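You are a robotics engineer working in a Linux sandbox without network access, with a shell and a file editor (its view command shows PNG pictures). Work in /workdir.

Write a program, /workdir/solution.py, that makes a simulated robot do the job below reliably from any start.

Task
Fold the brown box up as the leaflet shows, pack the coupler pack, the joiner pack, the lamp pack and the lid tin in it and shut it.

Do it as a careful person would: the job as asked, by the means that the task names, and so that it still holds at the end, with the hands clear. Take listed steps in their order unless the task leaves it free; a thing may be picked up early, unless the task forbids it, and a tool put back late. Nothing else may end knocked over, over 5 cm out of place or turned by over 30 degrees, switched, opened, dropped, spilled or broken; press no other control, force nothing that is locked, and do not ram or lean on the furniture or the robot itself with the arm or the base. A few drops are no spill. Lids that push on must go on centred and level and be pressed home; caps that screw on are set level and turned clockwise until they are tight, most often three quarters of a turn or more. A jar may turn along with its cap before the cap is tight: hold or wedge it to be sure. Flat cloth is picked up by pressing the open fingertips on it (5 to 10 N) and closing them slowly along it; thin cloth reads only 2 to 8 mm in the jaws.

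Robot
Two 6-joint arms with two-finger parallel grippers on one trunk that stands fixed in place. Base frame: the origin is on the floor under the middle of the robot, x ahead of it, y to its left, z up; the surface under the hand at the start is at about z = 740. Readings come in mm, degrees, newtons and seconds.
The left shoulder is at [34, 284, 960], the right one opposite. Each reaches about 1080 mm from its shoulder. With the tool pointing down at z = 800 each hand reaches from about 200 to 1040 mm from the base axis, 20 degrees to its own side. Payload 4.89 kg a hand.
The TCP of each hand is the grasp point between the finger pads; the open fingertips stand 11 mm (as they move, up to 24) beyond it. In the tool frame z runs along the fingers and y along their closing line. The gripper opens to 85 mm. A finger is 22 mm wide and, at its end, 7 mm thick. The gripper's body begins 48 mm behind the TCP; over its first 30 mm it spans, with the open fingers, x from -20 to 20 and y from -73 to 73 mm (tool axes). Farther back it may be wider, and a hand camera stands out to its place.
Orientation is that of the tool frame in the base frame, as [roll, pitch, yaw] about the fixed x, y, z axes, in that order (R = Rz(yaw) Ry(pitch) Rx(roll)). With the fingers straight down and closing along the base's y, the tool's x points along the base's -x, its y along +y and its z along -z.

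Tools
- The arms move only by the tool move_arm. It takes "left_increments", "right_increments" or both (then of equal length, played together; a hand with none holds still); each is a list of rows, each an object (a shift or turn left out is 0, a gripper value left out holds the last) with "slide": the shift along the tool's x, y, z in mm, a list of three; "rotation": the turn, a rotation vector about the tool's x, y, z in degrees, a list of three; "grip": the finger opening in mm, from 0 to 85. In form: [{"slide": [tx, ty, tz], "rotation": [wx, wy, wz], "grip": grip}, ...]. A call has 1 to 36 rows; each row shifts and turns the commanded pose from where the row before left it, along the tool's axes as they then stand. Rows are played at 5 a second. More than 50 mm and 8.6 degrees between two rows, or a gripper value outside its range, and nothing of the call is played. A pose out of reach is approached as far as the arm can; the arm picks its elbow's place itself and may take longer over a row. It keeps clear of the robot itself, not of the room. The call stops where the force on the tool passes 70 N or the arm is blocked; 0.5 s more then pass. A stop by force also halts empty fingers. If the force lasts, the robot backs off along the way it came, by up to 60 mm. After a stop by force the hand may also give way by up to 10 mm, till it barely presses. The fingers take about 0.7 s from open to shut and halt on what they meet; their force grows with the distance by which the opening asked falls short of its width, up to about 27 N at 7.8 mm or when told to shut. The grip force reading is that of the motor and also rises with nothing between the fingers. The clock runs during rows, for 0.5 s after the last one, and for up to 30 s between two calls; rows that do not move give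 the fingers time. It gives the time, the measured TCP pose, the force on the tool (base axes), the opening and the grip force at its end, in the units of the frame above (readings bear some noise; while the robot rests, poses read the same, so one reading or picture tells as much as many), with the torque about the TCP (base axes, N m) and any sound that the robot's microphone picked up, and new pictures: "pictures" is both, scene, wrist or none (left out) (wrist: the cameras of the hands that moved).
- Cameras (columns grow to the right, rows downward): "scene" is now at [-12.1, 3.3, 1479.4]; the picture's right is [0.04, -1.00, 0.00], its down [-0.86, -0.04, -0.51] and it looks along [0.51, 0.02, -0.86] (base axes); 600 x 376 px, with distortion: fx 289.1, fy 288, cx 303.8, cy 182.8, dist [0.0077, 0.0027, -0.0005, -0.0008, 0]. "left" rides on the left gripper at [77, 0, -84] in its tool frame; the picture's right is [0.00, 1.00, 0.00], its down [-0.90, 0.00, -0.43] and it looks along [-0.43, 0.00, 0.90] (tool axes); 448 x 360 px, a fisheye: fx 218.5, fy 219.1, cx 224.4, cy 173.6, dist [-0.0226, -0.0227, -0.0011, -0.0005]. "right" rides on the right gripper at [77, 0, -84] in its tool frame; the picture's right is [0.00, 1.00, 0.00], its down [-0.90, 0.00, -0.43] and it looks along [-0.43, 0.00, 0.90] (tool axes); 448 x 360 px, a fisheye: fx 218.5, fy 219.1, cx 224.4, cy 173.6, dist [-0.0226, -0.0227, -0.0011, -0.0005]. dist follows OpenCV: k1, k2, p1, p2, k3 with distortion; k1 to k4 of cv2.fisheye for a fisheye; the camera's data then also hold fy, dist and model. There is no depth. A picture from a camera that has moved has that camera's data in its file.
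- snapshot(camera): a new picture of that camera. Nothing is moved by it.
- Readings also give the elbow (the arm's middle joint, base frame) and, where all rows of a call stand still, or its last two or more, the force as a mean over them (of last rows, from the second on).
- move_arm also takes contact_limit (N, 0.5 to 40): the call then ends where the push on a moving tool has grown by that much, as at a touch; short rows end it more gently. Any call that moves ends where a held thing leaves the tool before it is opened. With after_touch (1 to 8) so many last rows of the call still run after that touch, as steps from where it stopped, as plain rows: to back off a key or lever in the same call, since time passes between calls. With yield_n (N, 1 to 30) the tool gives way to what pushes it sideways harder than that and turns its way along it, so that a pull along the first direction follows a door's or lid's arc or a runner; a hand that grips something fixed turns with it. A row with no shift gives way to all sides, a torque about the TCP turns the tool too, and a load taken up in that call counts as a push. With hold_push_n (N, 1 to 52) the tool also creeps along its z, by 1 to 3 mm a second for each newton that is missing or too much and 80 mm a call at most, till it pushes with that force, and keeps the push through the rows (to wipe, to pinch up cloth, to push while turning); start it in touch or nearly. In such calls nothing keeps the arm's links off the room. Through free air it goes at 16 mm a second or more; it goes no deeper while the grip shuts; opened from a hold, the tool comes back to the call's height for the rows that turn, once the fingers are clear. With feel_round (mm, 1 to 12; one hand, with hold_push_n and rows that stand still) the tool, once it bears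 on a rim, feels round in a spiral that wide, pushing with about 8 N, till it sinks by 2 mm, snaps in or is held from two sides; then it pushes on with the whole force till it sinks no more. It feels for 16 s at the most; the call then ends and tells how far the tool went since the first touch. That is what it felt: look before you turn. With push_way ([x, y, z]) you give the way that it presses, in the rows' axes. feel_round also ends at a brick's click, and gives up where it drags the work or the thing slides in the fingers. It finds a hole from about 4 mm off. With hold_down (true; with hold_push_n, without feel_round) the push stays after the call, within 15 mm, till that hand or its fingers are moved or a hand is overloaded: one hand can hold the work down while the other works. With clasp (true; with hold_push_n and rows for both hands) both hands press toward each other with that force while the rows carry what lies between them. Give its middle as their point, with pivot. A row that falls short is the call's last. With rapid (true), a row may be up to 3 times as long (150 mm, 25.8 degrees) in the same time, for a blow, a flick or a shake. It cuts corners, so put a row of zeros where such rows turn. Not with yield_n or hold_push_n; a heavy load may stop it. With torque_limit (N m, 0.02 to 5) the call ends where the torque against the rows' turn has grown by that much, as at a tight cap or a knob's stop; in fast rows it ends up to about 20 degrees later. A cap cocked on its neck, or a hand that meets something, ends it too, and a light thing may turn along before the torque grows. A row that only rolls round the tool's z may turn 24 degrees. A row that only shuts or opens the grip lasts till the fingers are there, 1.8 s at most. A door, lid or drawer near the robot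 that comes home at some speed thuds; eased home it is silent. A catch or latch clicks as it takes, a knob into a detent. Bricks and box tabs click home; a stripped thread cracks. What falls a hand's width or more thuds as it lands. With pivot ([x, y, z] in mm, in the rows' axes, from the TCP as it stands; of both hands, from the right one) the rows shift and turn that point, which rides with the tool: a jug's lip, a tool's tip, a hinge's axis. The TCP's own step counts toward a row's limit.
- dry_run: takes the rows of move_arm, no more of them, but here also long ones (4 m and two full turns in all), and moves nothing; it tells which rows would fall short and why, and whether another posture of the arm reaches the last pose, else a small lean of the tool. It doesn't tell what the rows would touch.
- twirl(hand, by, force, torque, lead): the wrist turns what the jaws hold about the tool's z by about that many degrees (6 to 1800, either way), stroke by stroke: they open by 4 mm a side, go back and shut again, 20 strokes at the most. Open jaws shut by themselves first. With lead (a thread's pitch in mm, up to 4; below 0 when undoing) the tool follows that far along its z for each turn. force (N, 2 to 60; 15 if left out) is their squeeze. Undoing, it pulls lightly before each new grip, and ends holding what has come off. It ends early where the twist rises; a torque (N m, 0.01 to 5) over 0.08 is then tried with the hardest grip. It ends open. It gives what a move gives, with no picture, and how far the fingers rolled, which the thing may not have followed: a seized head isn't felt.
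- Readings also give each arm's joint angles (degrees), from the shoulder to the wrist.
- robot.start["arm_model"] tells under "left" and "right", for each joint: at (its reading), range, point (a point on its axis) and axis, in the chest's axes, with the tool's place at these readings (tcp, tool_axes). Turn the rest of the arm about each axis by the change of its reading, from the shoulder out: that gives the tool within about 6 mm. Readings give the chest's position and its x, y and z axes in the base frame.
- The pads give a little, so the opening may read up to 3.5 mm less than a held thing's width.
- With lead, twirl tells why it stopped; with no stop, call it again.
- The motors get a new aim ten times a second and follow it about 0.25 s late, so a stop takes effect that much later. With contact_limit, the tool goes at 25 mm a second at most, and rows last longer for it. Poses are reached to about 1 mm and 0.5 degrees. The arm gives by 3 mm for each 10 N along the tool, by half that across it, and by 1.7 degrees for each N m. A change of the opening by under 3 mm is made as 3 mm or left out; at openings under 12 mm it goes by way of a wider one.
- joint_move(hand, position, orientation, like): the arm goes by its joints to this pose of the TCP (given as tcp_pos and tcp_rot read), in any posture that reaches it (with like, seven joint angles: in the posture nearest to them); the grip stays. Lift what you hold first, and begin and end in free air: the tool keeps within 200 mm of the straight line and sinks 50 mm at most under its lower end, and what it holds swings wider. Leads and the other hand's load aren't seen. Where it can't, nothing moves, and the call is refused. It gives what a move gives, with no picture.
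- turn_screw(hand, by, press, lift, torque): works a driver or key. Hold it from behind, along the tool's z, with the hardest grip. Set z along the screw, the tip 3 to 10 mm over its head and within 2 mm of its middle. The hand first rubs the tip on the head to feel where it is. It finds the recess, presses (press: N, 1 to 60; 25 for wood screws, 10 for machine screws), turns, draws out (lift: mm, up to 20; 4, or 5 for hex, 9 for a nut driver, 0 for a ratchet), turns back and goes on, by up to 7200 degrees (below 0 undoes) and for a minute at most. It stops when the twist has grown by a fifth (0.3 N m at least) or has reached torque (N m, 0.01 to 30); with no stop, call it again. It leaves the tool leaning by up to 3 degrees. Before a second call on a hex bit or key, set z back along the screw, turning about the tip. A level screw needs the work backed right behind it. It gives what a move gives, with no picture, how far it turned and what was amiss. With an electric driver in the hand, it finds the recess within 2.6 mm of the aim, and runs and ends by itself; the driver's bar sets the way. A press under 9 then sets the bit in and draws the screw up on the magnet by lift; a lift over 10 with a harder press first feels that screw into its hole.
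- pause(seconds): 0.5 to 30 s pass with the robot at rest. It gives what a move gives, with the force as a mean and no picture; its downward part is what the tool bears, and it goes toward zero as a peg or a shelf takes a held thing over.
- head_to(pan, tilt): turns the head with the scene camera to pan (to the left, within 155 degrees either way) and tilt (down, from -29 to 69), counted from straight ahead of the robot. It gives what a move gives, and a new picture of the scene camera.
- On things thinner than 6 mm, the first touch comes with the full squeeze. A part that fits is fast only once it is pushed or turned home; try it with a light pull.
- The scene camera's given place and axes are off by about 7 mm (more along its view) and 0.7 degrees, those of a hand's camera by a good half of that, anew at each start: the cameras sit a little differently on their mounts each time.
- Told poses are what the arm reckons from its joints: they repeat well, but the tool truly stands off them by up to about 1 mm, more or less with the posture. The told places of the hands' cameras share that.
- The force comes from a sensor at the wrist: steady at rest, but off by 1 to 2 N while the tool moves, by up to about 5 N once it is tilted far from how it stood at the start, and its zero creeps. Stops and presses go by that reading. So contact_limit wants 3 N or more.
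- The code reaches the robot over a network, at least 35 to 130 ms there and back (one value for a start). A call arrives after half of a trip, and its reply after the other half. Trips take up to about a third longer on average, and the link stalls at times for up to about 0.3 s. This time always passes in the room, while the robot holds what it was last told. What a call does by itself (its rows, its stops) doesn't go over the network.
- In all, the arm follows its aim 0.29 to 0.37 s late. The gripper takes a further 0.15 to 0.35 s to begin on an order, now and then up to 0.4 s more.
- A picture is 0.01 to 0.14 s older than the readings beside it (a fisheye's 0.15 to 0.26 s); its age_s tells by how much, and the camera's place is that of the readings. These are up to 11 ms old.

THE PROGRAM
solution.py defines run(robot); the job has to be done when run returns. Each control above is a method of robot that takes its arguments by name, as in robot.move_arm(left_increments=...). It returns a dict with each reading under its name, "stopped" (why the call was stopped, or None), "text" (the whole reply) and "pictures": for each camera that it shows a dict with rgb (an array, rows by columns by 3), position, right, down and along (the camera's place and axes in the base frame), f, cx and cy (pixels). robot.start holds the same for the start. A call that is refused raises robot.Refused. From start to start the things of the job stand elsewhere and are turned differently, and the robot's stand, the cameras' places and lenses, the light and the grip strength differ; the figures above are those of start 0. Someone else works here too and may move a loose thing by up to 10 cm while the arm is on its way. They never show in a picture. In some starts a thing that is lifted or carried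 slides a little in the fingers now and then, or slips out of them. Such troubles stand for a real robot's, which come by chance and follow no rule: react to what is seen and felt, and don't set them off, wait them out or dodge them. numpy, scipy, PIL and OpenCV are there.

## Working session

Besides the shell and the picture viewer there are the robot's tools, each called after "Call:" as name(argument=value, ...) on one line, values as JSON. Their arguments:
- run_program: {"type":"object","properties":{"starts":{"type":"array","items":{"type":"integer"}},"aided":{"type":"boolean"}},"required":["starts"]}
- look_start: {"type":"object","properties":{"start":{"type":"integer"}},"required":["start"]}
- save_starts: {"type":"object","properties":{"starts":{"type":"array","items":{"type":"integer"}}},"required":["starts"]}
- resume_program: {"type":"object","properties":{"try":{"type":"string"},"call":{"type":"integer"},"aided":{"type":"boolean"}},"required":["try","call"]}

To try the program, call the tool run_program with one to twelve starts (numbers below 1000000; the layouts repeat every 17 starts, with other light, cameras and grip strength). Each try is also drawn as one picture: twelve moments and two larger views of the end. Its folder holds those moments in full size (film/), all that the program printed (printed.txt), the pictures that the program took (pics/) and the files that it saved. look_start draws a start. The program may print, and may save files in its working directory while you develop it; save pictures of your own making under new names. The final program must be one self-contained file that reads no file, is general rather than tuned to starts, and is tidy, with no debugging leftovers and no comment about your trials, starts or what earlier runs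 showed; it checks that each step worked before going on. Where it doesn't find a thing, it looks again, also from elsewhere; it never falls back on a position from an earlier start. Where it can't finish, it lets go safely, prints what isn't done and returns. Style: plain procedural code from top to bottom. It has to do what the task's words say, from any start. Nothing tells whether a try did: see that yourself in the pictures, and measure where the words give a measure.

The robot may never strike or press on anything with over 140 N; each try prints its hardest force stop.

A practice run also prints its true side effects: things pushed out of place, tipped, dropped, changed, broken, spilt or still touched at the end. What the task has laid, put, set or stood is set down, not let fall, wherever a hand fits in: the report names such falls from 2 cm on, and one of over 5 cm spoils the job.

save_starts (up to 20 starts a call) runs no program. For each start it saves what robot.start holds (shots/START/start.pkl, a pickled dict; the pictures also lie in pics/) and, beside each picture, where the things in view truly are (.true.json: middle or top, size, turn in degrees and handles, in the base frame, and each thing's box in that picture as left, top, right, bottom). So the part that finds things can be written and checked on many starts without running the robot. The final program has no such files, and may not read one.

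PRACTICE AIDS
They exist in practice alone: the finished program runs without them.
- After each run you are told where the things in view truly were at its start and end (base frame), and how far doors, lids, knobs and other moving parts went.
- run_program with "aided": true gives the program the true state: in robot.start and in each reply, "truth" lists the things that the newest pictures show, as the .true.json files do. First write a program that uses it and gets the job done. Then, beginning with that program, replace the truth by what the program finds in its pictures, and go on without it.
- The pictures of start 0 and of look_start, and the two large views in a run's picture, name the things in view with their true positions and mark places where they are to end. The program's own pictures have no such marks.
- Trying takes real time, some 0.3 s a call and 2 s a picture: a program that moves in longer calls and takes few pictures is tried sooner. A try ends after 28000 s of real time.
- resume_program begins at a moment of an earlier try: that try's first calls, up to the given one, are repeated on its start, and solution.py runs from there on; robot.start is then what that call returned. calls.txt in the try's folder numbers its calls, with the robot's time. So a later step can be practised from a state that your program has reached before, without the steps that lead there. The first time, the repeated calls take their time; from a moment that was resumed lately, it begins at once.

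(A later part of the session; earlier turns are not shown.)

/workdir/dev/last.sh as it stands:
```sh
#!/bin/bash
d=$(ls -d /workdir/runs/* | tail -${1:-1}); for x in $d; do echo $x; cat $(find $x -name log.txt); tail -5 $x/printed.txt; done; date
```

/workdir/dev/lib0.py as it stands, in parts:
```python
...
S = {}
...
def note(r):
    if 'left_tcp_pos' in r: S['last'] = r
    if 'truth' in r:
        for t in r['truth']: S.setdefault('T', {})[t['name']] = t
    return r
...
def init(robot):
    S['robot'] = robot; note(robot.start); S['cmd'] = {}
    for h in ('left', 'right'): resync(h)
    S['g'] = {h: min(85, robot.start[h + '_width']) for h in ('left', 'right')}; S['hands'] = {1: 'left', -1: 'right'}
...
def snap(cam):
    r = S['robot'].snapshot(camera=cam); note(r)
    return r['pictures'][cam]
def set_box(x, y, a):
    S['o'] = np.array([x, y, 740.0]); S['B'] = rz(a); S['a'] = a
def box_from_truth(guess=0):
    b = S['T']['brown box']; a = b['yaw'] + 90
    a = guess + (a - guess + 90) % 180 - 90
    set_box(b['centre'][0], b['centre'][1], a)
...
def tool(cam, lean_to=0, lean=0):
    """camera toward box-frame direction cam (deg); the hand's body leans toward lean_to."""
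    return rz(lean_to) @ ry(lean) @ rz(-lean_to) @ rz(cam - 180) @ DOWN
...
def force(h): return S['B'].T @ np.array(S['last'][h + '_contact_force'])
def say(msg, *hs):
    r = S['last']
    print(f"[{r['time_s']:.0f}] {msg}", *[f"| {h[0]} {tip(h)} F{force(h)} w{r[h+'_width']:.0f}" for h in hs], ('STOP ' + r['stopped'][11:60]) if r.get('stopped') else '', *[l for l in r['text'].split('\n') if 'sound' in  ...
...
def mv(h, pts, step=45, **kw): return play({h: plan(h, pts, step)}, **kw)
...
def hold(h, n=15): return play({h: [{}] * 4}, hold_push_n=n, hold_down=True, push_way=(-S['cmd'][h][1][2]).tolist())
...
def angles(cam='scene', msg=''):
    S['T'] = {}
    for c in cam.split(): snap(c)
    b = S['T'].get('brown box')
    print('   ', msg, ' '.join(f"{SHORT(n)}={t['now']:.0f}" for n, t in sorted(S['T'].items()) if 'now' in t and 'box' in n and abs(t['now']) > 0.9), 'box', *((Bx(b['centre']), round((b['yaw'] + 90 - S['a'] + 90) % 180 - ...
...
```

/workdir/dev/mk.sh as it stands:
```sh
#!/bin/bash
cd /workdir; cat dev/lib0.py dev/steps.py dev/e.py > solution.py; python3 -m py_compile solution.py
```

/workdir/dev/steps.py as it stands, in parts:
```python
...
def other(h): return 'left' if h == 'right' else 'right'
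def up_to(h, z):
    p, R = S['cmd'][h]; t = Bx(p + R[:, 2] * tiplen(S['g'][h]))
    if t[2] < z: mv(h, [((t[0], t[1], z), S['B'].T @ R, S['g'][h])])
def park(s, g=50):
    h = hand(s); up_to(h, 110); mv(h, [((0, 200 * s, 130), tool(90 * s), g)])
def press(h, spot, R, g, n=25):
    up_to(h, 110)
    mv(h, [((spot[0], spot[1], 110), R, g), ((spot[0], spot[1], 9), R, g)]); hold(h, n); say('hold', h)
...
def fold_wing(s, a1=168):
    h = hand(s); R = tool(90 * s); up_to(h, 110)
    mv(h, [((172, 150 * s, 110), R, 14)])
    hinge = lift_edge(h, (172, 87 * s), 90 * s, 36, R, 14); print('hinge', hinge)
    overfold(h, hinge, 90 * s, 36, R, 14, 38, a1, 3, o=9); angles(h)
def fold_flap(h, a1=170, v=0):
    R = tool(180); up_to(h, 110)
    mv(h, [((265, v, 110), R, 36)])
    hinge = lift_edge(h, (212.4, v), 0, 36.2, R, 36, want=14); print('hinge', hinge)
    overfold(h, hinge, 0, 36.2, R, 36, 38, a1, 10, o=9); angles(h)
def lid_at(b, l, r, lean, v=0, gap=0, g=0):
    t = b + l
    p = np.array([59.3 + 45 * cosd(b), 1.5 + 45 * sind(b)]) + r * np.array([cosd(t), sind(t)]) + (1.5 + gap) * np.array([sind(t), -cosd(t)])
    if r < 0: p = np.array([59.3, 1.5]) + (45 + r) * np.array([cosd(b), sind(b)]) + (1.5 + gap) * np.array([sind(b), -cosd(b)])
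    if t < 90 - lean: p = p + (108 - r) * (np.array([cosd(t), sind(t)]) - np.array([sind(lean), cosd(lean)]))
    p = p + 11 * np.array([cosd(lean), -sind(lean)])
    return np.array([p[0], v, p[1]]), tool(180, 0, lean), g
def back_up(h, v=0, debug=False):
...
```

Call:
resume_program(try="030_start0", call=244, aided=true)

```text
start 0: the program crashed; ended at 390 s after 1 calls; force stops 0; side effects: spares box front is still touched; spares box roll is still touched; picture: runs/031_start0/film.png
truly, at the start (base frame, mm): brown box middle [433.0, -70.0, 741.0], turned -86.0 degrees; coupler pack middle [382.0, 185.0, 749.0], turned -80.0 degrees; brown box inside top [435.0, -70.0, 743.0], turned -86.0 degrees; joiner pack middle [504.0, 131.0, 749.0], turned 135.0 degrees; lamp pack middle [571.0, -254.0, 749.0], turned -46.0 degrees; lid tin middle [400.0, -284.0, 749.0], turned 128.0 degrees; folded red t-shirt middle [390.0, -487.0, 771.0], turned 1.0 degrees; brown box left back ear middle [506.0, 49.0, 741.0], turned to 0.0 degrees (shut 90.0, open 0.0); folded red t-shirt middle [397.0, -477.0, 750.0], turned -1.0 degrees; brown box left lid wing middle [587.0, 44.0, 741.0], turned to 0.0 degrees (shut 90.0, open 0.0); brown box left side middle [426.0, 44.0, 741.0], turned to 0.0 degrees (shut 90.0, open 0.0); brown box right back ear middle [522.0, -178.0, 741.0], turned to 0.0 degrees (shut 90.0, open 0.0); brown box right side middle [441.0, -184.0, 741.0], turned to 0.0 degrees (shut 90.0, open 0.0); brown box right lid wing middle [601.0, -162.0, 741.0], turned to 0.0 degrees (shut 90.0, open 0.0); brown box left front ear middle [341.0, 38.0, 741.0], turned to -0.0 degrees (shut 90.0, open 0.0); brown box right front ear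 middle [357.0, -189.0, 741.0], turned to -0.0 degrees (shut 90.0, open 0.0)
truly, at the end (base frame, mm): brown box middle [435.0, -70.0, 741.0], turned -86.0 degrees; coupler pack middle [382.0, 185.0, 749.0], turned -80.0 degrees; brown box inside top [437.0, -70.0, 743.0], turned -86.0 degrees; joiner pack middle [504.0, 131.0, 749.0], turned 135.0 degrees; lamp pack middle [571.0, -254.0, 749.0], turned -46.0 degrees; lid tin middle [400.0, -284.0, 749.0], turned 128.0 degrees; brown box wall top middle [380.0, -74.0, 787.0], turned to 78.4 degrees (shut 90.0, open 0.0); brown box lid flap middle [592.0, -60.0, 857.0], turned to 97.4 degrees (shut 90.0, open 0.0); brown box front wall middle [376.0, -74.0, 764.0], turned to 89.9 degrees (shut 90.0, open 0.0); brown box inner wall middle [383.0, -73.0, 766.0], turned to 100.5 degrees (shut 90.0, open 0.0); brown box lid middle [568.0, -61.0, 808.0], turned to 5.5 degrees (shut 90.0, open 0.0); brown box left front ear middle [376.0, -10.0, 765.0], turned to 90.3 degrees (shut 90.0, open 0.0); brown box right front ear middle [384.0, -137.0, 765.0], turned to 89.8 degrees (shut 90.0, open 0.0); brown box right lid wing middle [564.0, -147.0, 821.0], turned to 94.4 degrees (shut 90.0, open 0.0); brown box left side middle [429.0, 22.0, 764.0], turned to 88.7 degrees (shut 90.0, open 0.0); brown box left lid wing middle [552.0, 24.0, 821.0], turned to 94.1 degrees (shut 90.0, open 0.0)
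truly, parts that move: brown box left back ear turns from 90 (shut) to 0 (open) degrees: 0 at the start, 0 to 91.4 on the way, 91.3 at the end; brown box left lid wing turns from 90 (shut) to 0 (open) degrees: 0 at the start, 0 to 164.9 on the way, 94.1 at the end; brown box left side turns from 90 (shut) to 0 (open) degrees: 0 at the start, 0 to 88.8 on the way, 88.7 at the end; brown box right back ear turns from 90 (shut) to 0 (open) degrees: 0 at the start, 0 to 85.6 on the way, 85.6 at the end; brown box right side turns from 90 (shut) to 0 (open) degrees: 0 at the start, 0 to 88.8 on the way, 88.7 at the end; brown box right lid wing turns from 90 (shut) to 0 (open) degrees: 0 at the start, 0 to 165.2 on the way, 94.4 at the end; brown box left front ear turns from 90 (shut) to 0 (open) degrees: -0 at the start, -0 to 90.8 on the way, 90.3 at the end; brown box right front ear turns from 90 (shut) to 0 (open) degrees: -0 at the start, -0 to 89.8 on the way, 89.8 at the end
Traceback (most recent call last):
  File "solution.py", line 249, in run
    init(robot); angles('scene'); box_from_truth(0)
                 ~~~~~~^^^^^^^^^
  File "solution.py", line 102, in angles
    print('   ', msg, ' '.join(f"{SHORT(n)}={t['now']:.0f}" for n, t in sorted(S['T'].items()) if 'now' in t and 'box' in n and abs(t['now']) > 0.9), 'box', *((Bx(b['centre']), round((b['yaw'] + 90 - S['a'] + 90) % 180 - 90, 1), b['tilt']) if b else ()))
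                                                                                                                                                                ~~^^^^^^^^^^^^^
  File "solution.py", line 46, in Bx
    def Bx(p): return S['B'].T @ (np.array(p, float) - S['o'])
                      ~^^^^^
KeyError: 'B'
```

```bash
cd /workdir; dev/last.sh
```

```text
/workdir/runs/031_start0
                                                                                                                                                                ~~^^^^^^^^^^^^^
  File "solution.py", line 46, in Bx
    def Bx(p): return S['B'].T @ (np.array(p, float) - S['o'])
                      ~^^^^^
KeyError: 'B'
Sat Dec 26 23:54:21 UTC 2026
```

```bash
cd /workdir; sed -i "s/init(robot); angles('scene'); box_from_truth(0)/init(robot); snap('scene'); box_from_truth(0)/" dev/e.py; dev/mk.sh
```

```text
(no output)
```

Call:
resume_program(try="030_start0", call=244, aided=true)

```text
start 0: the program ran to its end; ended at 442 s after 56 calls; force stops 0; side effects: none; picture: runs/032_start0/film.png
truly, at the start (base frame, mm): brown box middle [433.0, -70.0, 741.0], turned -86.0 degrees; coupler pack middle [382.0, 185.0, 749.0], turned -80.0 degrees; brown box inside top [435.0, -70.0, 743.0], turned -86.0 degrees; joiner pack middle [504.0, 131.0, 749.0], turned 135.0 degrees; lamp pack middle [571.0, -254.0, 749.0], turned -46.0 degrees; lid tin middle [400.0, -284.0, 749.0], turned 128.0 degrees; folded red t-shirt middle [390.0, -487.0, 771.0], turned 1.0 degrees; brown box left back ear middle [506.0, 49.0, 741.0], turned to 0.0 degrees (shut 90.0, open 0.0); folded red t-shirt middle [397.0, -477.0, 750.0], turned -1.0 degrees; brown box left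 lid wing middle [587.0, 44.0, 741.0], turned to 0.0 degrees (shut 90.0, open 0.0); brown box left side middle [426.0, 44.0, 741.0], turned to 0.0 degrees (shut 90.0, open 0.0); brown box right back ear middle [522.0, -178.0, 741.0], turned to 0.0 degrees (shut 90.0, open 0.0); brown box right side middle [441.0, -184.0, 741.0], turned to 0.0 degrees (shut 90.0, open 0.0); brown box right lid wing middle [601.0, -162.0, 741.0], turned to 0.0 degrees (shut 90.0, open 0.0); brown box left front ear middle [341.0, 38.0, 741.0], turned to -0.0 degrees (shut 90.0, open 0.0); brown box right front ear middle [357.0, -189.0, 741.0], turned to -0.0 degrees (shut 90.0, open 0.0)
truly, at the end (base frame, mm): brown box middle [430.0, -72.0, 741.0], turned -87.0 degrees; coupler pack middle [382.0, 185.0, 749.0], turned -80.0 degrees; brown box inside top [432.0, -71.0, 743.0], turned -87.0 degrees; joiner pack middle [504.0, 131.0, 749.0], turned 135.0 degrees; lamp pack middle [571.0, -254.0, 749.0], turned -46.0 degrees; lid tin middle [400.0, -284.0, 749.0], turned 128.0 degrees; brown box right lid wing middle [490.0, -154.0, 826.0], turned to 94.3 degrees (shut 90.0, open 0.0); brown box left lid wing middle [481.0, 17.0, 826.0], turned to 94.1 degrees (shut 90.0, open 0.0); brown box right side middle [435.0, -163.0, 764.0], turned to 89.6 degrees (shut 90.0, open 0.0); brown box left side middle [425.0, 20.0, 764.0], turned to 89.6 degrees (shut 90.0, open 0.0); brown box right back ear middle [490.0, -135.0, 764.0], turned to 88.4 degrees (shut 90.0, open 0.0); brown box left back ear middle [483.0, -2.0, 764.0], turned to 88.7 degrees (shut 90.0, open 0.0); brown box lid flap middle [470.0, -69.0, 873.0], turned to 97.5 degrees (shut 90.0, open 0.0); brown box lid middle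 [502.0, -68.0, 829.0], turned to 55.1 degrees (shut 90.0, open 0.0); brown box wall top middle [374.0, -75.0, 787.0], turned to 78.2 degrees (shut 90.0, open 0.0); brown box inner wall middle [378.0, -74.0, 766.0], turned to 100.7 degrees (shut 90.0, open 0.0)
truly, parts that move: brown box left back ear turns from 90 (shut) to 0 (open) degrees: 0 at the start, 0 to 91.3 on the way, 88.7 at the end; brown box left lid wing turns from 90 (shut) to 0 (open) degrees: 0 at the start, 0 to 94.1 on the way, 94.1 at the end; brown box left side turns from 90 (shut) to 0 (open) degrees: 0 at the start, 0 to 89.6 on the way, 89.6 at the end; brown box right back ear turns from 90 (shut) to 0 (open) degrees: 0 at the start, 0 to 90.1 on the way, 88.4 at the end; brown box right side turns from 90 (shut) to 0 (open) degrees: 0 at the start, 0 to 89.6 on the way, 89.6 at the end; brown box right lid wing turns from 90 (shut) to 0 (open) degrees: 0 at the start, 0 to 94.4 on the way, 94.3 at the end; brown box left front ear turns from 90 (shut) to 0 (open) degrees: -0 at the start, -0 to -0 on the way, -0 at the end; brown box right front ear turns from 90 (shut) to 0 (open) degrees: -0 at the start, -0 to -0 on the way, -0 at the end
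```

```bash
cd /workdir; dev/last.sh
```

```text
/workdir/runs/032_start0
[395] corner | l [-58.8  15.9  47.3] F[ 0.6  3.1 15.8] w0 
[404] 90 56 | r [  4.5 -15.4  89.7] F[2.1 0.5 1.7] w0 | l [-59.   15.3  47.1] F[-1.5  2.6 15.1] w0 
     BW=91 FW=90 IW=101 LLW=94 LS=89 lid=55 flap=97 RBE=90 RLW=94 RS=89 WT=78 box [0. 0. 2.] 0.0 1
[405] 90 64 | r [ -1.5 -15.6  80.6] F[1.5 1.  1.7] w0 | l [-58.8  15.3  47. ] F[-0.7  2.5 15.8] w0 
     BW=91 FW=90 IW=101 LLW=94 LS=89 lid=63 flap=97 RBE=90 RLW=94 RS=89 WT=78 box [ 0.9 -1.1  2. ] 0.0 0
[406] 90 70 | r [ -4.1 -15.6  74.4] F[1.4 0.1 1.5] w0 | l [-58.9  15.3  47. ] F[-1.2  2.4 15.3] w0 
     BW=91 FW=90 IW=101 LLW=94 LS=89 lid=69 flap=101 RBE=90 RLW=94 RS=89 WT=78 box [ 0.9 -1.1  2. ] 0.0 0
[408] 90 74 | r [ -6.1 -15.4  68.9] F[0.8 0.2 2.2] w0 | l [-58.9  15.3  47. ] F[-1.2  2.1 15.2] w0 
     BW=91 FW=90 IW=101 LLW=94 LS=89 lid=73 flap=100 RBE=90 RLW=94 RS=89 WT=78 box [ 0.9 -1.1  1. ] 0.0 0
[409] 90 78 | r [ -7.4 -15.4  63.8] F[0.4 0.2 2.4] w0 | l [-59.   15.2  47. ] F[-1.1  2.1 15.2] w0 
     BW=91 FW=90 IW=101 LLW=94 LS=89 lid=77 flap=99 RBE=90 RLW=94 RS=89 WT=78 box [ 0.9 -1.1  1. ] 0.0 0
     BW=90 FW=90 IW=101 LBE=91 LLW=94 lid=77 flap=98 RBE=90 RLW=94 RS=89 WT=78 box [ 0.9 -1.1  1. ] 0.0 0
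[411] 90 82 | r [ -8.4 -15.2  58.9] F[0.6 0.6 1.6] w0 | l [-90.4  16.4  57.4] F[ 1.7  0.5 -0.2] w0 
     BW=91 FW=90 IW=101 LBE=91 LLW=94 lid=81 flap=98 RBE=90 RLW=94 RS=89 WT=78 box [-1.1 -0.9  1. ] 0.0 0
[412] 90 86 | r [ -9.2 -15.1  53.4] F[-0.6  0.6  2.8] w0 | l [-90.3  16.5  57.3] F[ 2.   0.2 -0.6] w0 
     BW=90 FW=90 IW=101 LBE=91 LLW=94 lid=85 flap=98 RBE=90 RLW=94 RS=89 WT=78 box [-1.1 -0.9  1. ] 0.0 0
[413] 90 88 | r [ -9.1 -15.   51.7] F[-0.4  0.3  1.9] w0 | l [-90.4  16.4  57.3] F[ 1.8 -0.1  0.2] w0 
     BW=90 FW=90 IW=101 LBE=91 LLW=94 lid=87 flap=98 RBE=90 RLW=94 RS=89 WT=78 box [-2.1 -0.9  1. ] 0.0 0
[414] 90 90 | r [ -9.6 -15.1  48.8] F[-0.4  0.6  2.5] w0 | l [-90.4  16.4  57.3] F[ 1.9 -0.   0.2] w0 
     BW=90 FW=90 IW=101 LBE=91 LLW=94 lid=89 flap=98 RBE=90 RLW=94 RS=89 WT=78 box [-2.1 -0.9  1. ] 0.0 0
[415] 90 92 | r [ -9.7 -15.2  47. ] F[-0.3  0.2  3.6] w0 | l [-90.4  16.4  57.3] F[2.2 0.3 0. ] w0 
     BW=90 FW=90 IW=101 LLW=94 lid=91 flap=98 RBE=90 RLW=94 RS=89 WT=78 box [-2.1 -0.9  1. ] 0.0 0
[416] 90 94 | r [ -9.6 -15.2  44.2] F[-1.   0.6  5.8] w0 | l [-90.4  16.4  57.4] F[1.8 0.2 0. ] w0 
     BW=90 FW=90 IW=101 LLW=94 lid=93 flap=98 RBE=90 RLW=94 RS=90 WT=78 box [-2.1 -0.9  1. ] 0.0 0
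     BW=87 FW=90 IW=101 LBE=91 LLW=94 lid=84 flap=98 RBE=90 RLW=94 RS=90 WT=78 box [-2.1 -0.9  1. ] 0.0 0
     BW=52 FW=90 IW=101 LLW=94 LS=90 lid=55 flap=98 RBE=88 RLW=94 RS=90 WT=78 box [-5.1 -1.6  1. ] -1.0 0
     IW=101 LBE=89 LLW=94 LS=90 lid=55 flap=98 RBE=88 RLW=94 RS=90 WT=78 box [-5.1 -1.6  1. ] -1.0 0
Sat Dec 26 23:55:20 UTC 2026
```

View /workdir/runs/032_start0/film.png

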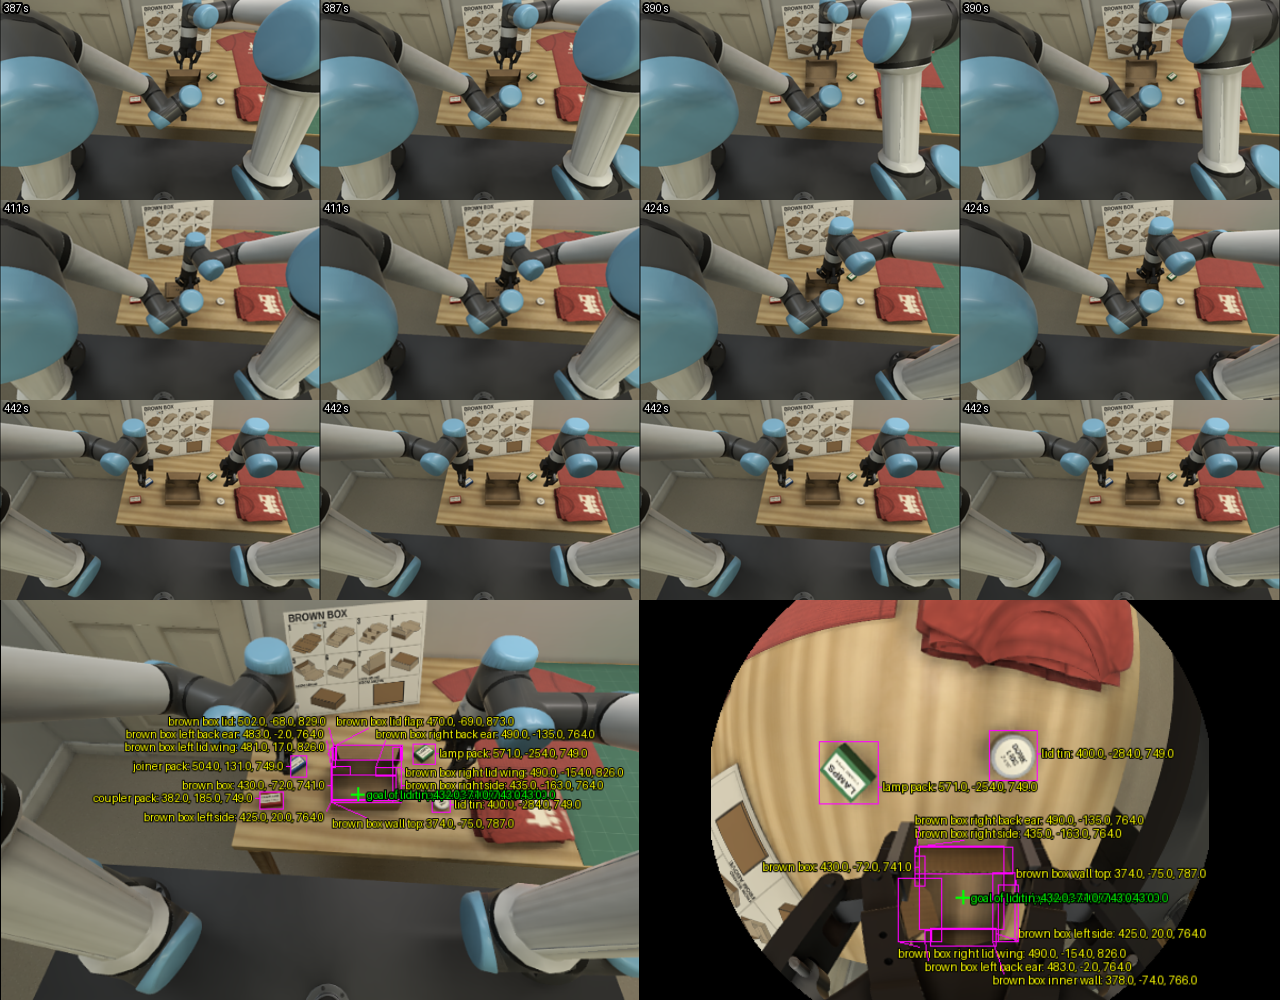

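```bash
cd /workdir; ls runs/032_start0/pics | grep png | tail -12; ls v | head -50; cat runs/032_start0/printed.txt | head
```

```text
327_left.png
329_right.png
330_left.png
332_right.png
333_left.png
336_left.png
337_right.png
339_left.png
340_right.png
341_scene.png
346_right.png
347_scene.png
a.png
b.png
c.png
m.png
```

```bash
cd /workdir; cat > dev/e.py <<'EOF'
def close_lid():
    R = tool(180, 180, 12)
    mv('left', [((-59.5, 40, 110), R, 0), ((-59.5, 40, 53), R, 0)]); hold('left', 15); say('corner', 'left')
    back_up('right', -25, True); box_from_truth()
    h = 'right'; v = -25; r = 80
    mv(h, [lid_at(b, l, rr, lean, v) for b, l, rr, lean in [(40, 0, 92, 25), (60, 0, 92, 25), (75, 0, 88, 25), (90, 0, r, 25), (90, 15, r, 20), (90, 30, r, 20), (90, 45, r, 20)]], step=10)
    for b, l, rr, lean in [(90, 56, r, 18), (90, 64, r, 14), (90, 70, r, 10), (90, 74, r, 10), (90, 79, r, 10)]:
        mv(h, [lid_at(b, l, rr, lean, v)], step=5); say(f'{b} {l}', h, other(h)); angles(h + ' ' + other(h))
        if force(h)[2] > 15: return
    mv('left', [((-66, 40, 54), R, 0), ((-90, 40, 60), R, 0)]); angles('left right')
    for b, l, rr, lean in [(90, 82, r, 7), (90, 86, r, 4), (90, 88, r, 0), (90, 90, r, 0), (90, 92, r, 0), (90, 94, r, 0), (90, 97, r, 0), (90, 100, r, 0)]:
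        mv(h, [lid_at(b, l, rr, lean, v)], step=5); say(f'{b} {l}', h, other(h)); angles(h + ' ' + other(h))
        if force(h)[2] > 15: break
    note(S['robot'].pause(seconds=5))
    up_to('right', 55); angles('left right')
    up_to('right', 65); angles('left right')
    up_to('right', 140); angles('left right scene')
    note(S['robot'].pause(seconds=10)); park(-1); park(1); angles('right scene')
def run(robot):
    init(robot); snap('scene'); box_from_truth(0)
    park(1); park(-1)
    press('left', (115, 10), tool(180, 180, 25), 20, 32); fold_flap('right', 140, v=-10); park(-1); park(1)
    press('left', (150, 35), tool(90, 90, 15), 20, 30)
    fold_wing(-1); park(-1); park(1)
    press('right', (150, -35), tool(-90, -90, 15), 20, 30); fold_wing(1); park(1); park(-1); angles(); box_from_truth()
    close_lid()
EOF
dev/mk.sh
```

```text
(no output)
```

Call:
resume_program(try="022_start0", call=166, aided=true)

```text
start 0: the program ran to its end; ended at 436 s after 136 calls; force stops 0; side effects: none; picture: runs/033_start0/film.png
truly, at the start (base frame, mm): brown box middle [433.0, -70.0, 741.0], turned -86.0 degrees; coupler pack middle [382.0, 185.0, 749.0], turned -80.0 degrees; brown box inside top [435.0, -70.0, 743.0], turned -86.0 degrees; joiner pack middle [504.0, 131.0, 749.0], turned 135.0 degrees; lamp pack middle [571.0, -254.0, 749.0], turned -46.0 degrees; lid tin middle [400.0, -284.0, 749.0], turned 128.0 degrees; folded red t-shirt middle [390.0, -487.0, 771.0], turned 1.0 degrees; brown box left back ear middle [506.0, 49.0, 741.0], turned to 0.0 degrees (shut 90.0, open 0.0); folded red t-shirt middle [397.0, -477.0, 750.0], turned -1.0 degrees; brown box left lid wing middle [587.0, 44.0, 741.0], turned to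 0.0 degrees (shut 90.0, open 0.0); brown box left side middle [426.0, 44.0, 741.0], turned to 0.0 degrees (shut 90.0, open 0.0); brown box right back ear middle [522.0, -178.0, 741.0], turned to 0.0 degrees (shut 90.0, open 0.0); brown box right side middle [441.0, -184.0, 741.0], turned to 0.0 degrees (shut 90.0, open 0.0); brown box right lid wing middle [601.0, -162.0, 741.0], turned to 0.0 degrees (shut 90.0, open 0.0); brown box left front ear middle [341.0, 38.0, 741.0], turned to -0.0 degrees (shut 90.0, open 0.0); brown box right front ear middle [357.0, -189.0, 741.0], turned to -0.0 degrees (shut 90.0, open 0.0)
truly, at the end (base frame, mm): brown box middle [434.0, -70.0, 741.0], turned -87.0 degrees; coupler pack middle [382.0, 185.0, 749.0], turned -80.0 degrees; brown box inside top [435.0, -70.0, 743.0], turned -87.0 degrees; joiner pack middle [504.0, 131.0, 749.0], turned 135.0 degrees; lamp pack middle [571.0, -254.0, 749.0], turned -46.0 degrees; lid tin middle [400.0, -284.0, 749.0], turned 128.0 degrees; brown box right side middle [439.0, -161.0, 764.0], turned to 89.9 degrees (shut 90.0, open 0.0); brown box left side middle [429.0, 22.0, 764.0], turned to 89.9 degrees (shut 90.0, open 0.0); brown box lid middle [441.0, -69.0, 784.0], turned to 95.3 degrees (shut 90.0, open 0.0); brown box wall top middle [378.0, -73.0, 787.0], turned to 78.4 degrees (shut 90.0, open 0.0); brown box inner wall middle [381.0, -73.0, 766.0], turned to 100.5 degrees (shut 90.0, open 0.0); brown box back wall middle [494.0, -67.0, 764.0], turned to 87.4 degrees (shut 90.0, open 0.0); brown box front wall middle [374.0, -73.0, 764.0], turned to 89.5 degrees (shut 90.0, open 0.0); folded red t-shirt middle [390.0, -487.0, 771.0], turned 1.0 degrees; folded red t-shirt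 middle [397.0, -477.0, 750.0], turned -1.0 degrees; box leaflet middle [837.0, -37.0, 873.0], turned -77.0 degrees
truly, parts that move: brown box left back ear turns from 90 (shut) to 0 (open) degrees: 0 at the start, 0 to 91.4 on the way, 91.3 at the end; brown box left lid wing turns from 90 (shut) to 0 (open) degrees: 0 at the start, 0 to 165.9 on the way, 94.5 at the end; brown box left side turns from 90 (shut) to 0 (open) degrees: 0 at the start, 0 to 89.9 on the way, 89.9 at the end; brown box right back ear turns from 90 (shut) to 0 (open) degrees: 0 at the start, 0 to 90.1 on the way, 89.4 at the end; brown box right side turns from 90 (shut) to 0 (open) degrees: 0 at the start, 0 to 89.9 on the way, 89.9 at the end; brown box right lid wing turns from 90 (shut) to 0 (open) degrees: 0 at the start, 0 to 165.8 on the way, 94.3 at the end; brown box left front ear turns from 90 (shut) to 0 (open) degrees: -0 at the start, -0 to 90.8 on the way, 90.3 at the end; brown box right front ear turns from 90 (shut) to 0 (open) degrees: -0 at the start, -0 to 90.7 on the way, 89.6 at the end
```

```bash
cd /workdir; dev/last.sh
```

```text
/workdir/runs/033_start0
[248] hold | l [116.    9.4   7. ] F[-3.2  4.7 30.1] w22 
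[258] catch 1 1 | r [260.6 -10.1   0.6] F[13.1  0.9  2.6] w36 
[262] lifted | r [227.3  -9.9  37.4] F[ 3.8 -0.1  7.5] w37 
hinge [213.4 -10.1   0.6]
[268] overfolded | r [204.6  -9.5  22.1] F[2.5 0.7 3.8] w36 
     LBE=91 LS=89 flap=80 RBE=85 RS=89 box [-0.9  1.1  2. ] -1.0 0
[294] hold | l [150.6  35.6   5. ] F[-5.   3.4 29. ] w21 
[302] catch 0 1 | r [ 171.8 -135.9    0.6] F[ -2.4 -10.6   3.3] w14 
[305] lifted | r [ 171.6 -103.2   35.4] F[ 0.2 -2.6  1.3] w15 
hinge [171.8 -88.9   0.6]
[311] overfolded | r [171.9 -73.7   9.8] F[ 0.2 -0.5  3.7] w15 
     IW=100 LBE=91 LS=89 flap=80 RBE=85 RLW=95 RS=89 box [-0.9  1.1  2. ] -1.0 0
[328] hold | r [150.5 -34.5   5.4] F[-4.6 -0.3 27.3] w21 
[335] catch 0 2 | l [171.7 133.9   0.4] F[ 0.3 11.   4.1] w14 
[338] lifted | l [171.4 101.3  34.5] F[0.6 3.2 0.5] w14 
hinge [171.7  86.9   0.4]
[344] overfolded | l [171.1  71.8   9.6] F[1.6 1.5 3.3] w14 
     IW=100 LBE=91 LLW=95 LS=89 flap=80 RBE=85 RLW=95 RS=89 box [0. 0. 2.] 0.0 0
     FW=90 IW=100 LBE=91 LLW=95 LS=89 RBE=85 RLW=95 RS=89 WT=78 box [0. 0. 2.] 0.0 0
[363] corner | l [-58.7  39.7  47.8] F[ 0.9  3.2 16. ] w0 
[370] catch 0 1 | r [224.6 -25.9   0.6] F[5.7 0.  2.2] w37 
[373] lifted | r [140.3 -25.  136.3] F[ 1.7 -0.4  1.3] w37 
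hinge [ 59.  -25.9   0.6]
     BW=15 FW=90 IW=100 LBE=91 LFE=90 LS=89 flap=80 RFE=90 RS=89 WT=78 box [-1.   0.1  1. ] -1.0 0
[381] back up | r [ 70.7 -24.7 133.3] F[ 1.5  0.6 -0.3] w37 
     BW=82 FW=91 IW=100 LBE=91 LLW=95 LS=89 lid=10 flap=80 RLW=95 WT=78 box [-1.   0.1  3. ] -1.0 1
     FW=90 IW=100 LFE=90 LLW=95 LS=89 flap=80 RFE=90 RLW=95 WT=78 box [0. 0. 1.] -1.0 0
[394] 90 56 | r [  5.8 -24.9  91.1] F[ 5.9 -0.5  4.2] w0 | l [-59.9  37.9  47.3] F[-2.5  0.5 14.4] w0 
     BW=91 FW=90 IW=100 LLW=95 LS=89 lid=53 flap=81 RBE=90 RLW=95 RS=89 WT=78 box [-0.1 -1.   2. ] 0.0 0
[396] 90 64 | r [ -0.1 -24.8  81.7] F[3.2 0.7 3.2] w0 | l [-59.9  37.9  47.4] F[-2.2  0.8 14.5] w0 
     BW=91 FW=90 IW=100 LLW=95 LS=89 lid=62 flap=98 RBE=90 RLW=95 RS=89 WT=78 box [-1.1 -0.9  2. ] 0.0 0
[397] 90 70 | r [ -4.5 -24.6  74.1] F[1.7 0.6 2. ] w0 | l [-59.7  37.9  47.4] F[-1.4  0.5 14.3] w0 
     BW=91 FW=90 IW=100 LLW=95 LS=89 lid=68 flap=104 RBE=90 RLW=95 RS=89 WT=78 box [-1.1 -0.9  1. ] 0.0 0
[398] 90 74 | r [ -6.1 -24.5  68.8] F[1.4 0.3 2.6] w0 | l [-59.7  37.9  47.4] F[-1.5  0.6 14.4] w0 
     BW=90 FW=90 IW=100 LLW=95 LS=89 lid=73 flap=103 RBE=90 RLW=95 RS=89 WT=78 box [-0.1 -1.   1. ] 0.0 0
[399] 90 79 | r [ -8.2 -24.7  61.8] F[0.8 0.2 3.5] w0 | l [-59.9  37.9  47.4] F[-1.8  0.6 14.5] w0 
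     BW=90 FW=90 IW=100 LLW=95 LS=89 lid=78 flap=102 RBE=90 RLW=95 RS=89 WT=78 box [-0.1 -1.   1. ] 0.0 0
     BW=90 FW=90 IW=100 LLW=95 LS=89 lid=79 flap=97 RBE=90 RLW=95 RS=89 WT=78 box [-0.1 -1.   1. ] 0.0 0
[402] 90 82 | r [ -8.5 -24.6  58.3] F[1.  0.3 2.5] w0 | l [-90.7  41.3  58.2] F[1.  0.1 0.2] w0 
     BW=90 FW=90 IW=100 LLW=95 LS=89 lid=82 flap=96 RBE=90 RLW=95 RS=89 WT=78 box [-1.1 -0.9  1. ] 0.0 0
[403] 90 86 | r [ -9.1 -24.5  53.7] F[-0.2  0.3  2.7] w0 | l [-90.7  41.3  58.2] F[0.8 0.1 0.6] w0 
     BW=90 FW=90 IW=100 LLW=95 LS=89 lid=86 flap=94 RBE=90 RLW=95 RS=89 WT=78 box [-1.1 -0.9  1. ] 0.0 0
[404] 90 88 | r [ -9.6 -24.4  51.1] F[-0.4  1.   2.3] w0 | l [-90.7  41.3  58.2] F[ 0.9 -0.   0.1] w0 
     BW=90 FW=90 IW=100 LLW=95 LS=89 lid=88 flap=92 RBE=90 RLW=95 RS=89 WT=78 box [-2.  -0.9  1. ] 0.0 0
[405] 90 90 | r [ -9.6 -24.3  48.9] F[-0.3  0.6  2.1] w0 | l [-90.7  41.3  58.2] F[1.2 0.  0.4] w0 
     BW=90 FW=90 IW=100 LLW=95 LS=89 lid=90 flap=90 RBE=90 RLW=95 RS=89 WT=78 box [-2.  -0.9  1. ] 0.0 0
[406] 90 92 | r [ -9.5 -24.2  46.2] F[-0.8 -0.4  3.7] w0 | l [-90.8  41.3  58.2] F[ 1.2 -0.1  0.2] w0 
     BW=90 FW=90 IW=100 LLW=95 lid=92 flap=88 RBE=90 RLW=95 RS=89 WT=78 box [-2.  -0.9  1. ] 0.0 0
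[407] 90 94 | r [ -9.4 -24.3  44.2] F[-2.2 -0.7  5.9] w0 | l [-90.8  41.3  58.2] F[ 0.8 -0.4  0.6] w0 
     BW=90 FW=90 IW=100 LLW=95 lid=94 flap=86 RBE=90 RLW=95 RS=90 WT=78 box [-2.  -0.9  1. ] 0.0 0
[408] 90 97 | r [ -8.8 -24.6  43.9] F[-2.6  1.1 14.4] w0 | l [-90.9  41.3  58.3] F[ 0.8 -0.2  0. ] w0 
     BW=89 FW=90 IW=100 LLW=95 lid=94 flap=86 RBE=90 RLW=95 RS=90 WT=78 box [-2.  -0.9  1. ] 0.0 0
[409] 90 100 | r [ -8.1 -24.4  43.8] F[-5.2 -2.5 25.4] w0 | l [-91.   41.3  58.4] F[ 0.9 -0.2  0.1] w0 
     BW=88 FW=90 IW=100 LLW=95 lid=96 flap=84 RBE=89 RLW=95 RS=90 WT=78 box [-1.1 -0.9  1. ] 0.0 0
     BW=87 FW=90 IW=100 LS=90 lid=95 flap=84 RBE=89 RLW=94 RS=90 WT=78 box [-1.1 -0.9  1. ] 0.0 0
     BW=87 FW=90 IW=100 LS=90 lid=95 flap=84 RBE=89 RLW=94 RS=90 WT=78 box [-1.1 -0.9  1. ] 0.0 0
     BW=87 FW=90 IW=100 LLW=94 LS=90 lid=95 flap=84 RLW=94 RS=90 WT=78 box [-1.1 -0.9  1. ] 0.0 0
     BW=87 FW=90 IW=100 LS=90 lid=95 RS=90 WT=78 box [-1.1 -0.9  1. ] 0.0 0
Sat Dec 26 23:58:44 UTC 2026
```

View /workdir/runs/033_start0/film.png

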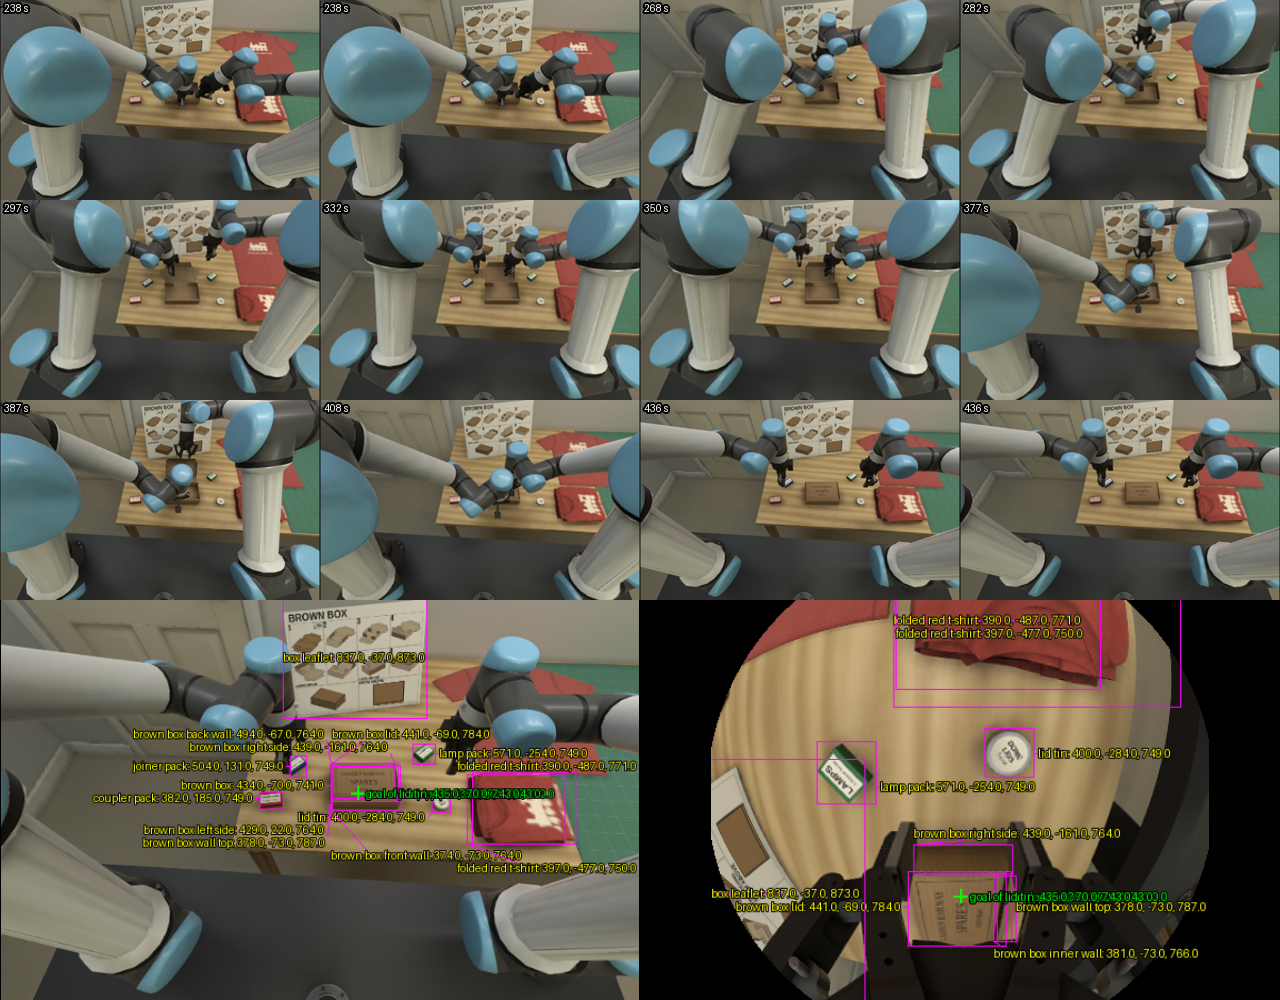

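```bash
cd /workdir; cat runs/033_start0/calls.txt | awk '$1>255' | tr '\n' ';'; ls runs/033_start0/pics | grep png | tail -8
```

```text
256 399.3 s move_arm;257 399.4 s snapshot;258 399.4 s snapshot;259 400.5 s move_arm;260 400.5 s snapshot;261 400.6 s snapshot;262 401.5 s move_arm;263 401.5 s snapshot;264 401.6 s snapshot;265 402.7 s move_arm;266 402.7 s snapshot;267 402.8 s snapshot;268 403.7 s move_arm;269 403.7 s snapshot;270 403.8 s snapshot;271 404.7 s move_arm;272 404.7 s snapshot;273 404.8 s snapshot;274 405.7 s move_arm;275 405.7 s snapshot;276 405.8 s snapshot;277 406.7 s move_arm;278 406.7 s snapshot;279 406.8 s snapshot;280 407.7 s move_arm;281 407.7 s snapshot;282 407.8 s snapshot;283 408.6 s move_arm;284 408.7 s snapshot;285 408.8 s snapshot;286 414.3 s pause;287 415.3 s move_arm;288 415.3 s snapshot;289 415.4 s snapshot;290 416.3 s move_arm;291 416.3 s snapshot;292 416.4 s snapshot;293 417.5 s move_arm;294 417.5 s snapshot;295 417.6 s snapshot;296 417.6 s snapshot;297 428.2 s pause;298 431.3 s move_arm;299 432.4 s move_arm;300 435.4 s move_arm;301 435.5 s snapshot;302 435.5 s snapshot;334_right.png
336_left.png
337_right.png
339_left.png
340_right.png
341_scene.png
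346_right.png
347_scene.png
```

```bash
cd /workdir; cat > dev/e.py <<'EOF'
def run(robot):
    init(robot); snap('scene'); snap('left'); snap('right'); set_box(434, -70, 3)
    say('start', 'right'); angles('left right')
    up_to('right', 55); angles('left right')
    up_to('right', 65); angles('left right')
    up_to('right', 140); angles('left right scene')
    note(S['robot'].pause(seconds=20)); angles('right scene')
EOF
dev/mk.sh
```

```text
(no output)
```

Call:
resume_program(try="033_start0", call=271, aided=true)

```text
start 0: the program ran to its end; ended at 429 s after 18 calls; force stops 0; side effects: none; picture: runs/034_start0/film.png
truly, at the start (base frame, mm): brown box middle [433.0, -70.0, 741.0], turned -86.0 degrees; coupler pack middle [382.0, 185.0, 749.0], turned -80.0 degrees; brown box inside top [435.0, -70.0, 743.0], turned -86.0 degrees; joiner pack middle [504.0, 131.0, 749.0], turned 135.0 degrees; lamp pack middle [571.0, -254.0, 749.0], turned -46.0 degrees; lid tin middle [400.0, -284.0, 749.0], turned 128.0 degrees; folded red t-shirt middle [390.0, -487.0, 771.0], turned 1.0 degrees; brown box left back ear middle [506.0, 49.0, 741.0], turned to 0.0 degrees (shut 90.0, open 0.0); folded red t-shirt middle [397.0, -477.0, 750.0], turned -1.0 degrees; brown box left lid wing middle [587.0, 44.0, 741.0], turned to 0.0 degrees (shut 90.0, open 0.0); brown box left side middle [426.0, 44.0, 741.0], turned to 0.0 degrees (shut 90.0, open 0.0); brown box right back ear middle [522.0, -178.0, 741.0], turned to 0.0 degrees (shut 90.0, open 0.0); brown box right side middle [441.0, -184.0, 741.0], turned to 0.0 degrees (shut 90.0, open 0.0); brown box right lid wing middle [601.0, -162.0, 741.0], turned to 0.0 degrees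 (shut 90.0, open 0.0); brown box left front ear middle [341.0, 38.0, 741.0], turned to -0.0 degrees (shut 90.0, open 0.0); brown box right front ear middle [357.0, -189.0, 741.0], turned to -0.0 degrees (shut 90.0, open 0.0)
truly, at the end (base frame, mm): brown box middle [429.0, -71.0, 741.0], turned -88.0 degrees; coupler pack middle [382.0, 185.0, 749.0], turned -80.0 degrees; brown box inside top [430.0, -71.0, 743.0], turned -88.0 degrees; joiner pack middle [504.0, 131.0, 749.0], turned 135.0 degrees; lamp pack middle [571.0, -254.0, 749.0], turned -46.0 degrees; lid tin middle [400.0, -284.0, 749.0], turned 128.0 degrees; brown box lid flap middle [478.0, -69.0, 882.0], turned to 80.2 degrees (shut 90.0, open 0.0); brown box wall top middle [373.0, -72.0, 787.0], turned to 78.4 degrees (shut 90.0, open 0.0); brown box front wall middle [369.0, -73.0, 764.0], turned to 89.5 degrees (shut 90.0, open 0.0); brown box inner wall middle [377.0, -72.0, 766.0], turned to 100.5 degrees (shut 90.0, open 0.0); brown box lid middle [506.0, -69.0, 830.0], turned to 50.2 degrees (shut 90.0, open 0.0); brown box right lid wing middle [492.0, -155.0, 829.0], turned to 94.6 degrees (shut 90.0, open 0.0); brown box left side middle [426.0, 21.0, 764.0], turned to 89.0 degrees (shut 90.0, open 0.0); brown box left lid wing middle [487.0, 16.0, 829.0], turned to 94.8 degrees (shut 90.0, open 0.0); brown box right side middle [431.0, -163.0, 764.0], turned to 89.0 degrees (shut 90.0, open 0.0); brown box right back ear middle [487.0, -136.0, 764.0], turned to 88.4 degrees (shut 90.0, open 0.0)
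truly, parts that move: brown box left back ear turns from 90 (shut) to 0 (open) degrees: 0 at the start, 0 to 91.4 on the way, 91.3 at the end; brown box left lid wing turns from 90 (shut) to 0 (open) degrees: 0 at the start, 0 to 165.9 on the way, 94.8 at the end; brown box left side turns from 90 (shut) to 0 (open) degrees: 0 at the start, 0 to 89 on the way, 89 at the end; brown box right back ear turns from 90 (shut) to 0 (open) degrees: 0 at the start, 0 to 89.7 on the way, 88.4 at the end; brown box right side turns from 90 (shut) to 0 (open) degrees: 0 at the start, 0 to 89 on the way, 89 at the end; brown box right lid wing turns from 90 (shut) to 0 (open) degrees: 0 at the start, 0 to 165.8 on the way, 94.6 at the end; brown box left front ear turns from 90 (shut) to 0 (open) degrees: -0 at the start, -0 to 90.8 on the way, 89.6 at the end; brown box right front ear turns from 90 (shut) to 0 (open) degrees: -0 at the start, -0 to -0 on the way, -0 at the end
```

```bash
cd /workdir; dev/last.sh
```

```text
/workdir/runs/034_start0
[405] start | r [ -8.7 -23.6  48.8] F[-0.3  0.6  2.1] w0 
     FW=90 IW=100 LS=89 lid=90 flap=90 RS=89 WT=78 box
     FW=90 IW=100 LS=89 lid=89 flap=90 RS=89 WT=78 box
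     FW=90 IW=100 LLW=95 LS=89 lid=83 flap=92 RS=89 WT=78 box
     BW=51 FW=90 IW=100 LLW=95 LS=89 lid=50 flap=80 RBE=88 RLW=95 RS=89 WT=78 box [-5.  -0.7  1. ] -1.0 0
     FW=90 IW=100 LLW=95 LS=89 lid=50 flap=80 RBE=88 RLW=95 RS=89 WT=78 box [-5.  -0.7  1. ] -1.0 0
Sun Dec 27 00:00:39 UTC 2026
```

Call:
resume_program(try="033_start0", call=277, aided=true)

```text
start 0: the program ran to its end; ended at 431 s after 18 calls; force stops 0; side effects: none; picture: runs/035_start0/film.png
truly, at the start (base frame, mm): brown box middle [433.0, -70.0, 741.0], turned -86.0 degrees; coupler pack middle [382.0, 185.0, 749.0], turned -80.0 degrees; brown box inside top [435.0, -70.0, 743.0], turned -86.0 degrees; joiner pack middle [504.0, 131.0, 749.0], turned 135.0 degrees; lamp pack middle [571.0, -254.0, 749.0], turned -46.0 degrees; lid tin middle [400.0, -284.0, 749.0], turned 128.0 degrees; folded red t-shirt middle [390.0, -487.0, 771.0], turned 1.0 degrees; brown box left back ear middle [506.0, 49.0, 741.0], turned to 0.0 degrees (shut 90.0, open 0.0); folded red t-shirt middle [397.0, -477.0, 750.0], turned -1.0 degrees; brown box left lid wing middle [587.0, 44.0, 741.0], turned to 0.0 degrees (shut 90.0, open 0.0); brown box left side middle [426.0, 44.0, 741.0], turned to 0.0 degrees (shut 90.0, open 0.0); brown box right back ear middle [522.0, -178.0, 741.0], turned to 0.0 degrees (shut 90.0, open 0.0); brown box right side middle [441.0, -184.0, 741.0], turned to 0.0 degrees (shut 90.0, open 0.0); brown box right lid wing middle [601.0, -162.0, 741.0], turned to 0.0 degrees (shut 90.0, open 0.0); brown box left front ear middle [341.0, 38.0, 741.0], turned to -0.0 degrees (shut 90.0, open 0.0); brown box right front ear middle [357.0, -189.0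, 741.0], turned to -0.0 degrees (shut 90.0, open 0.0)
truly, at the end (base frame, mm): brown box middle [433.0, -70.0, 741.0], turned -87.0 degrees; coupler pack middle [382.0, 185.0, 749.0], turned -80.0 degrees; joiner pack middle [504.0, 131.0, 749.0], turned 135.0 degrees; lamp pack middle [571.0, -254.0, 749.0], turned -46.0 degrees; lid tin middle [400.0, -284.0, 749.0], turned 128.0 degrees; brown box wall top middle [377.0, -73.0, 787.0], turned to 78.4 degrees (shut 90.0, open 0.0); brown box lid flap middle [386.0, -72.0, 776.0], turned to 89.8 degrees (shut 90.0, open 0.0); brown box front wall middle [374.0, -73.0, 764.0], turned to 89.5 degrees (shut 90.0, open 0.0); brown box inner wall middle [381.0, -73.0, 766.0], turned to 100.5 degrees (shut 90.0, open 0.0); brown box lid middle [441.0, -69.0, 791.0], turned to 88.8 degrees (shut 90.0, open 0.0); brown box left side middle [428.0, 22.0, 764.0], turned to 89.7 degrees (shut 90.0, open 0.0); brown box right side middle [438.0, -161.0, 764.0], turned to 89.6 degrees (shut 90.0, open 0.0); brown box back wall middle [494.0, -67.0, 764.0], turned to 86.8 degrees (shut 90.0, open 0.0); folded red t-shirt middle [390.0, -487.0, 771.0], turned 1.0 degrees; folded red t-shirt middle [397.0, -477.0, 750.0], turned -1.0 degrees; box leaflet middle [837.0, -37.0, 873.0], turned -77.0 degrees
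truly, parts that move: brown box left back ear turns from 90 (shut) to 0 (open) degrees: 0 at the start, 0 to 0 on the way, 0 at the end; brown box left lid wing turns from 90 (shut) to 0 (open) degrees: 0 at the start, 0 to 0 on the way, 0 at the end; brown box left side turns from 90 (shut) to 0 (open) degrees: 0 at the start, 0 to 89.7 on the way, 89.7 at the end; brown box right back ear turns from 90 (shut) to 0 (open) degrees: 0 at the start, 0 to 0 on the way, 0 at the end; brown box right side turns from 90 (shut) to 0 (open) degrees: 0 at the start, 0 to 89.6 on the way, 89.6 at the end; brown box right lid wing turns from 90 (shut) to 0 (open) degrees: 0 at the start, 0 to 0 on the way, 0 at the end; brown box left front ear turns from 90 (shut) to 0 (open) degrees: -0 at the start, -0 to -0 on the way, -0 at the end; brown box right front ear turns from 90 (shut) to 0 (open) degrees: -0 at the start, -0 to -0 on the way, -0 at the end
```

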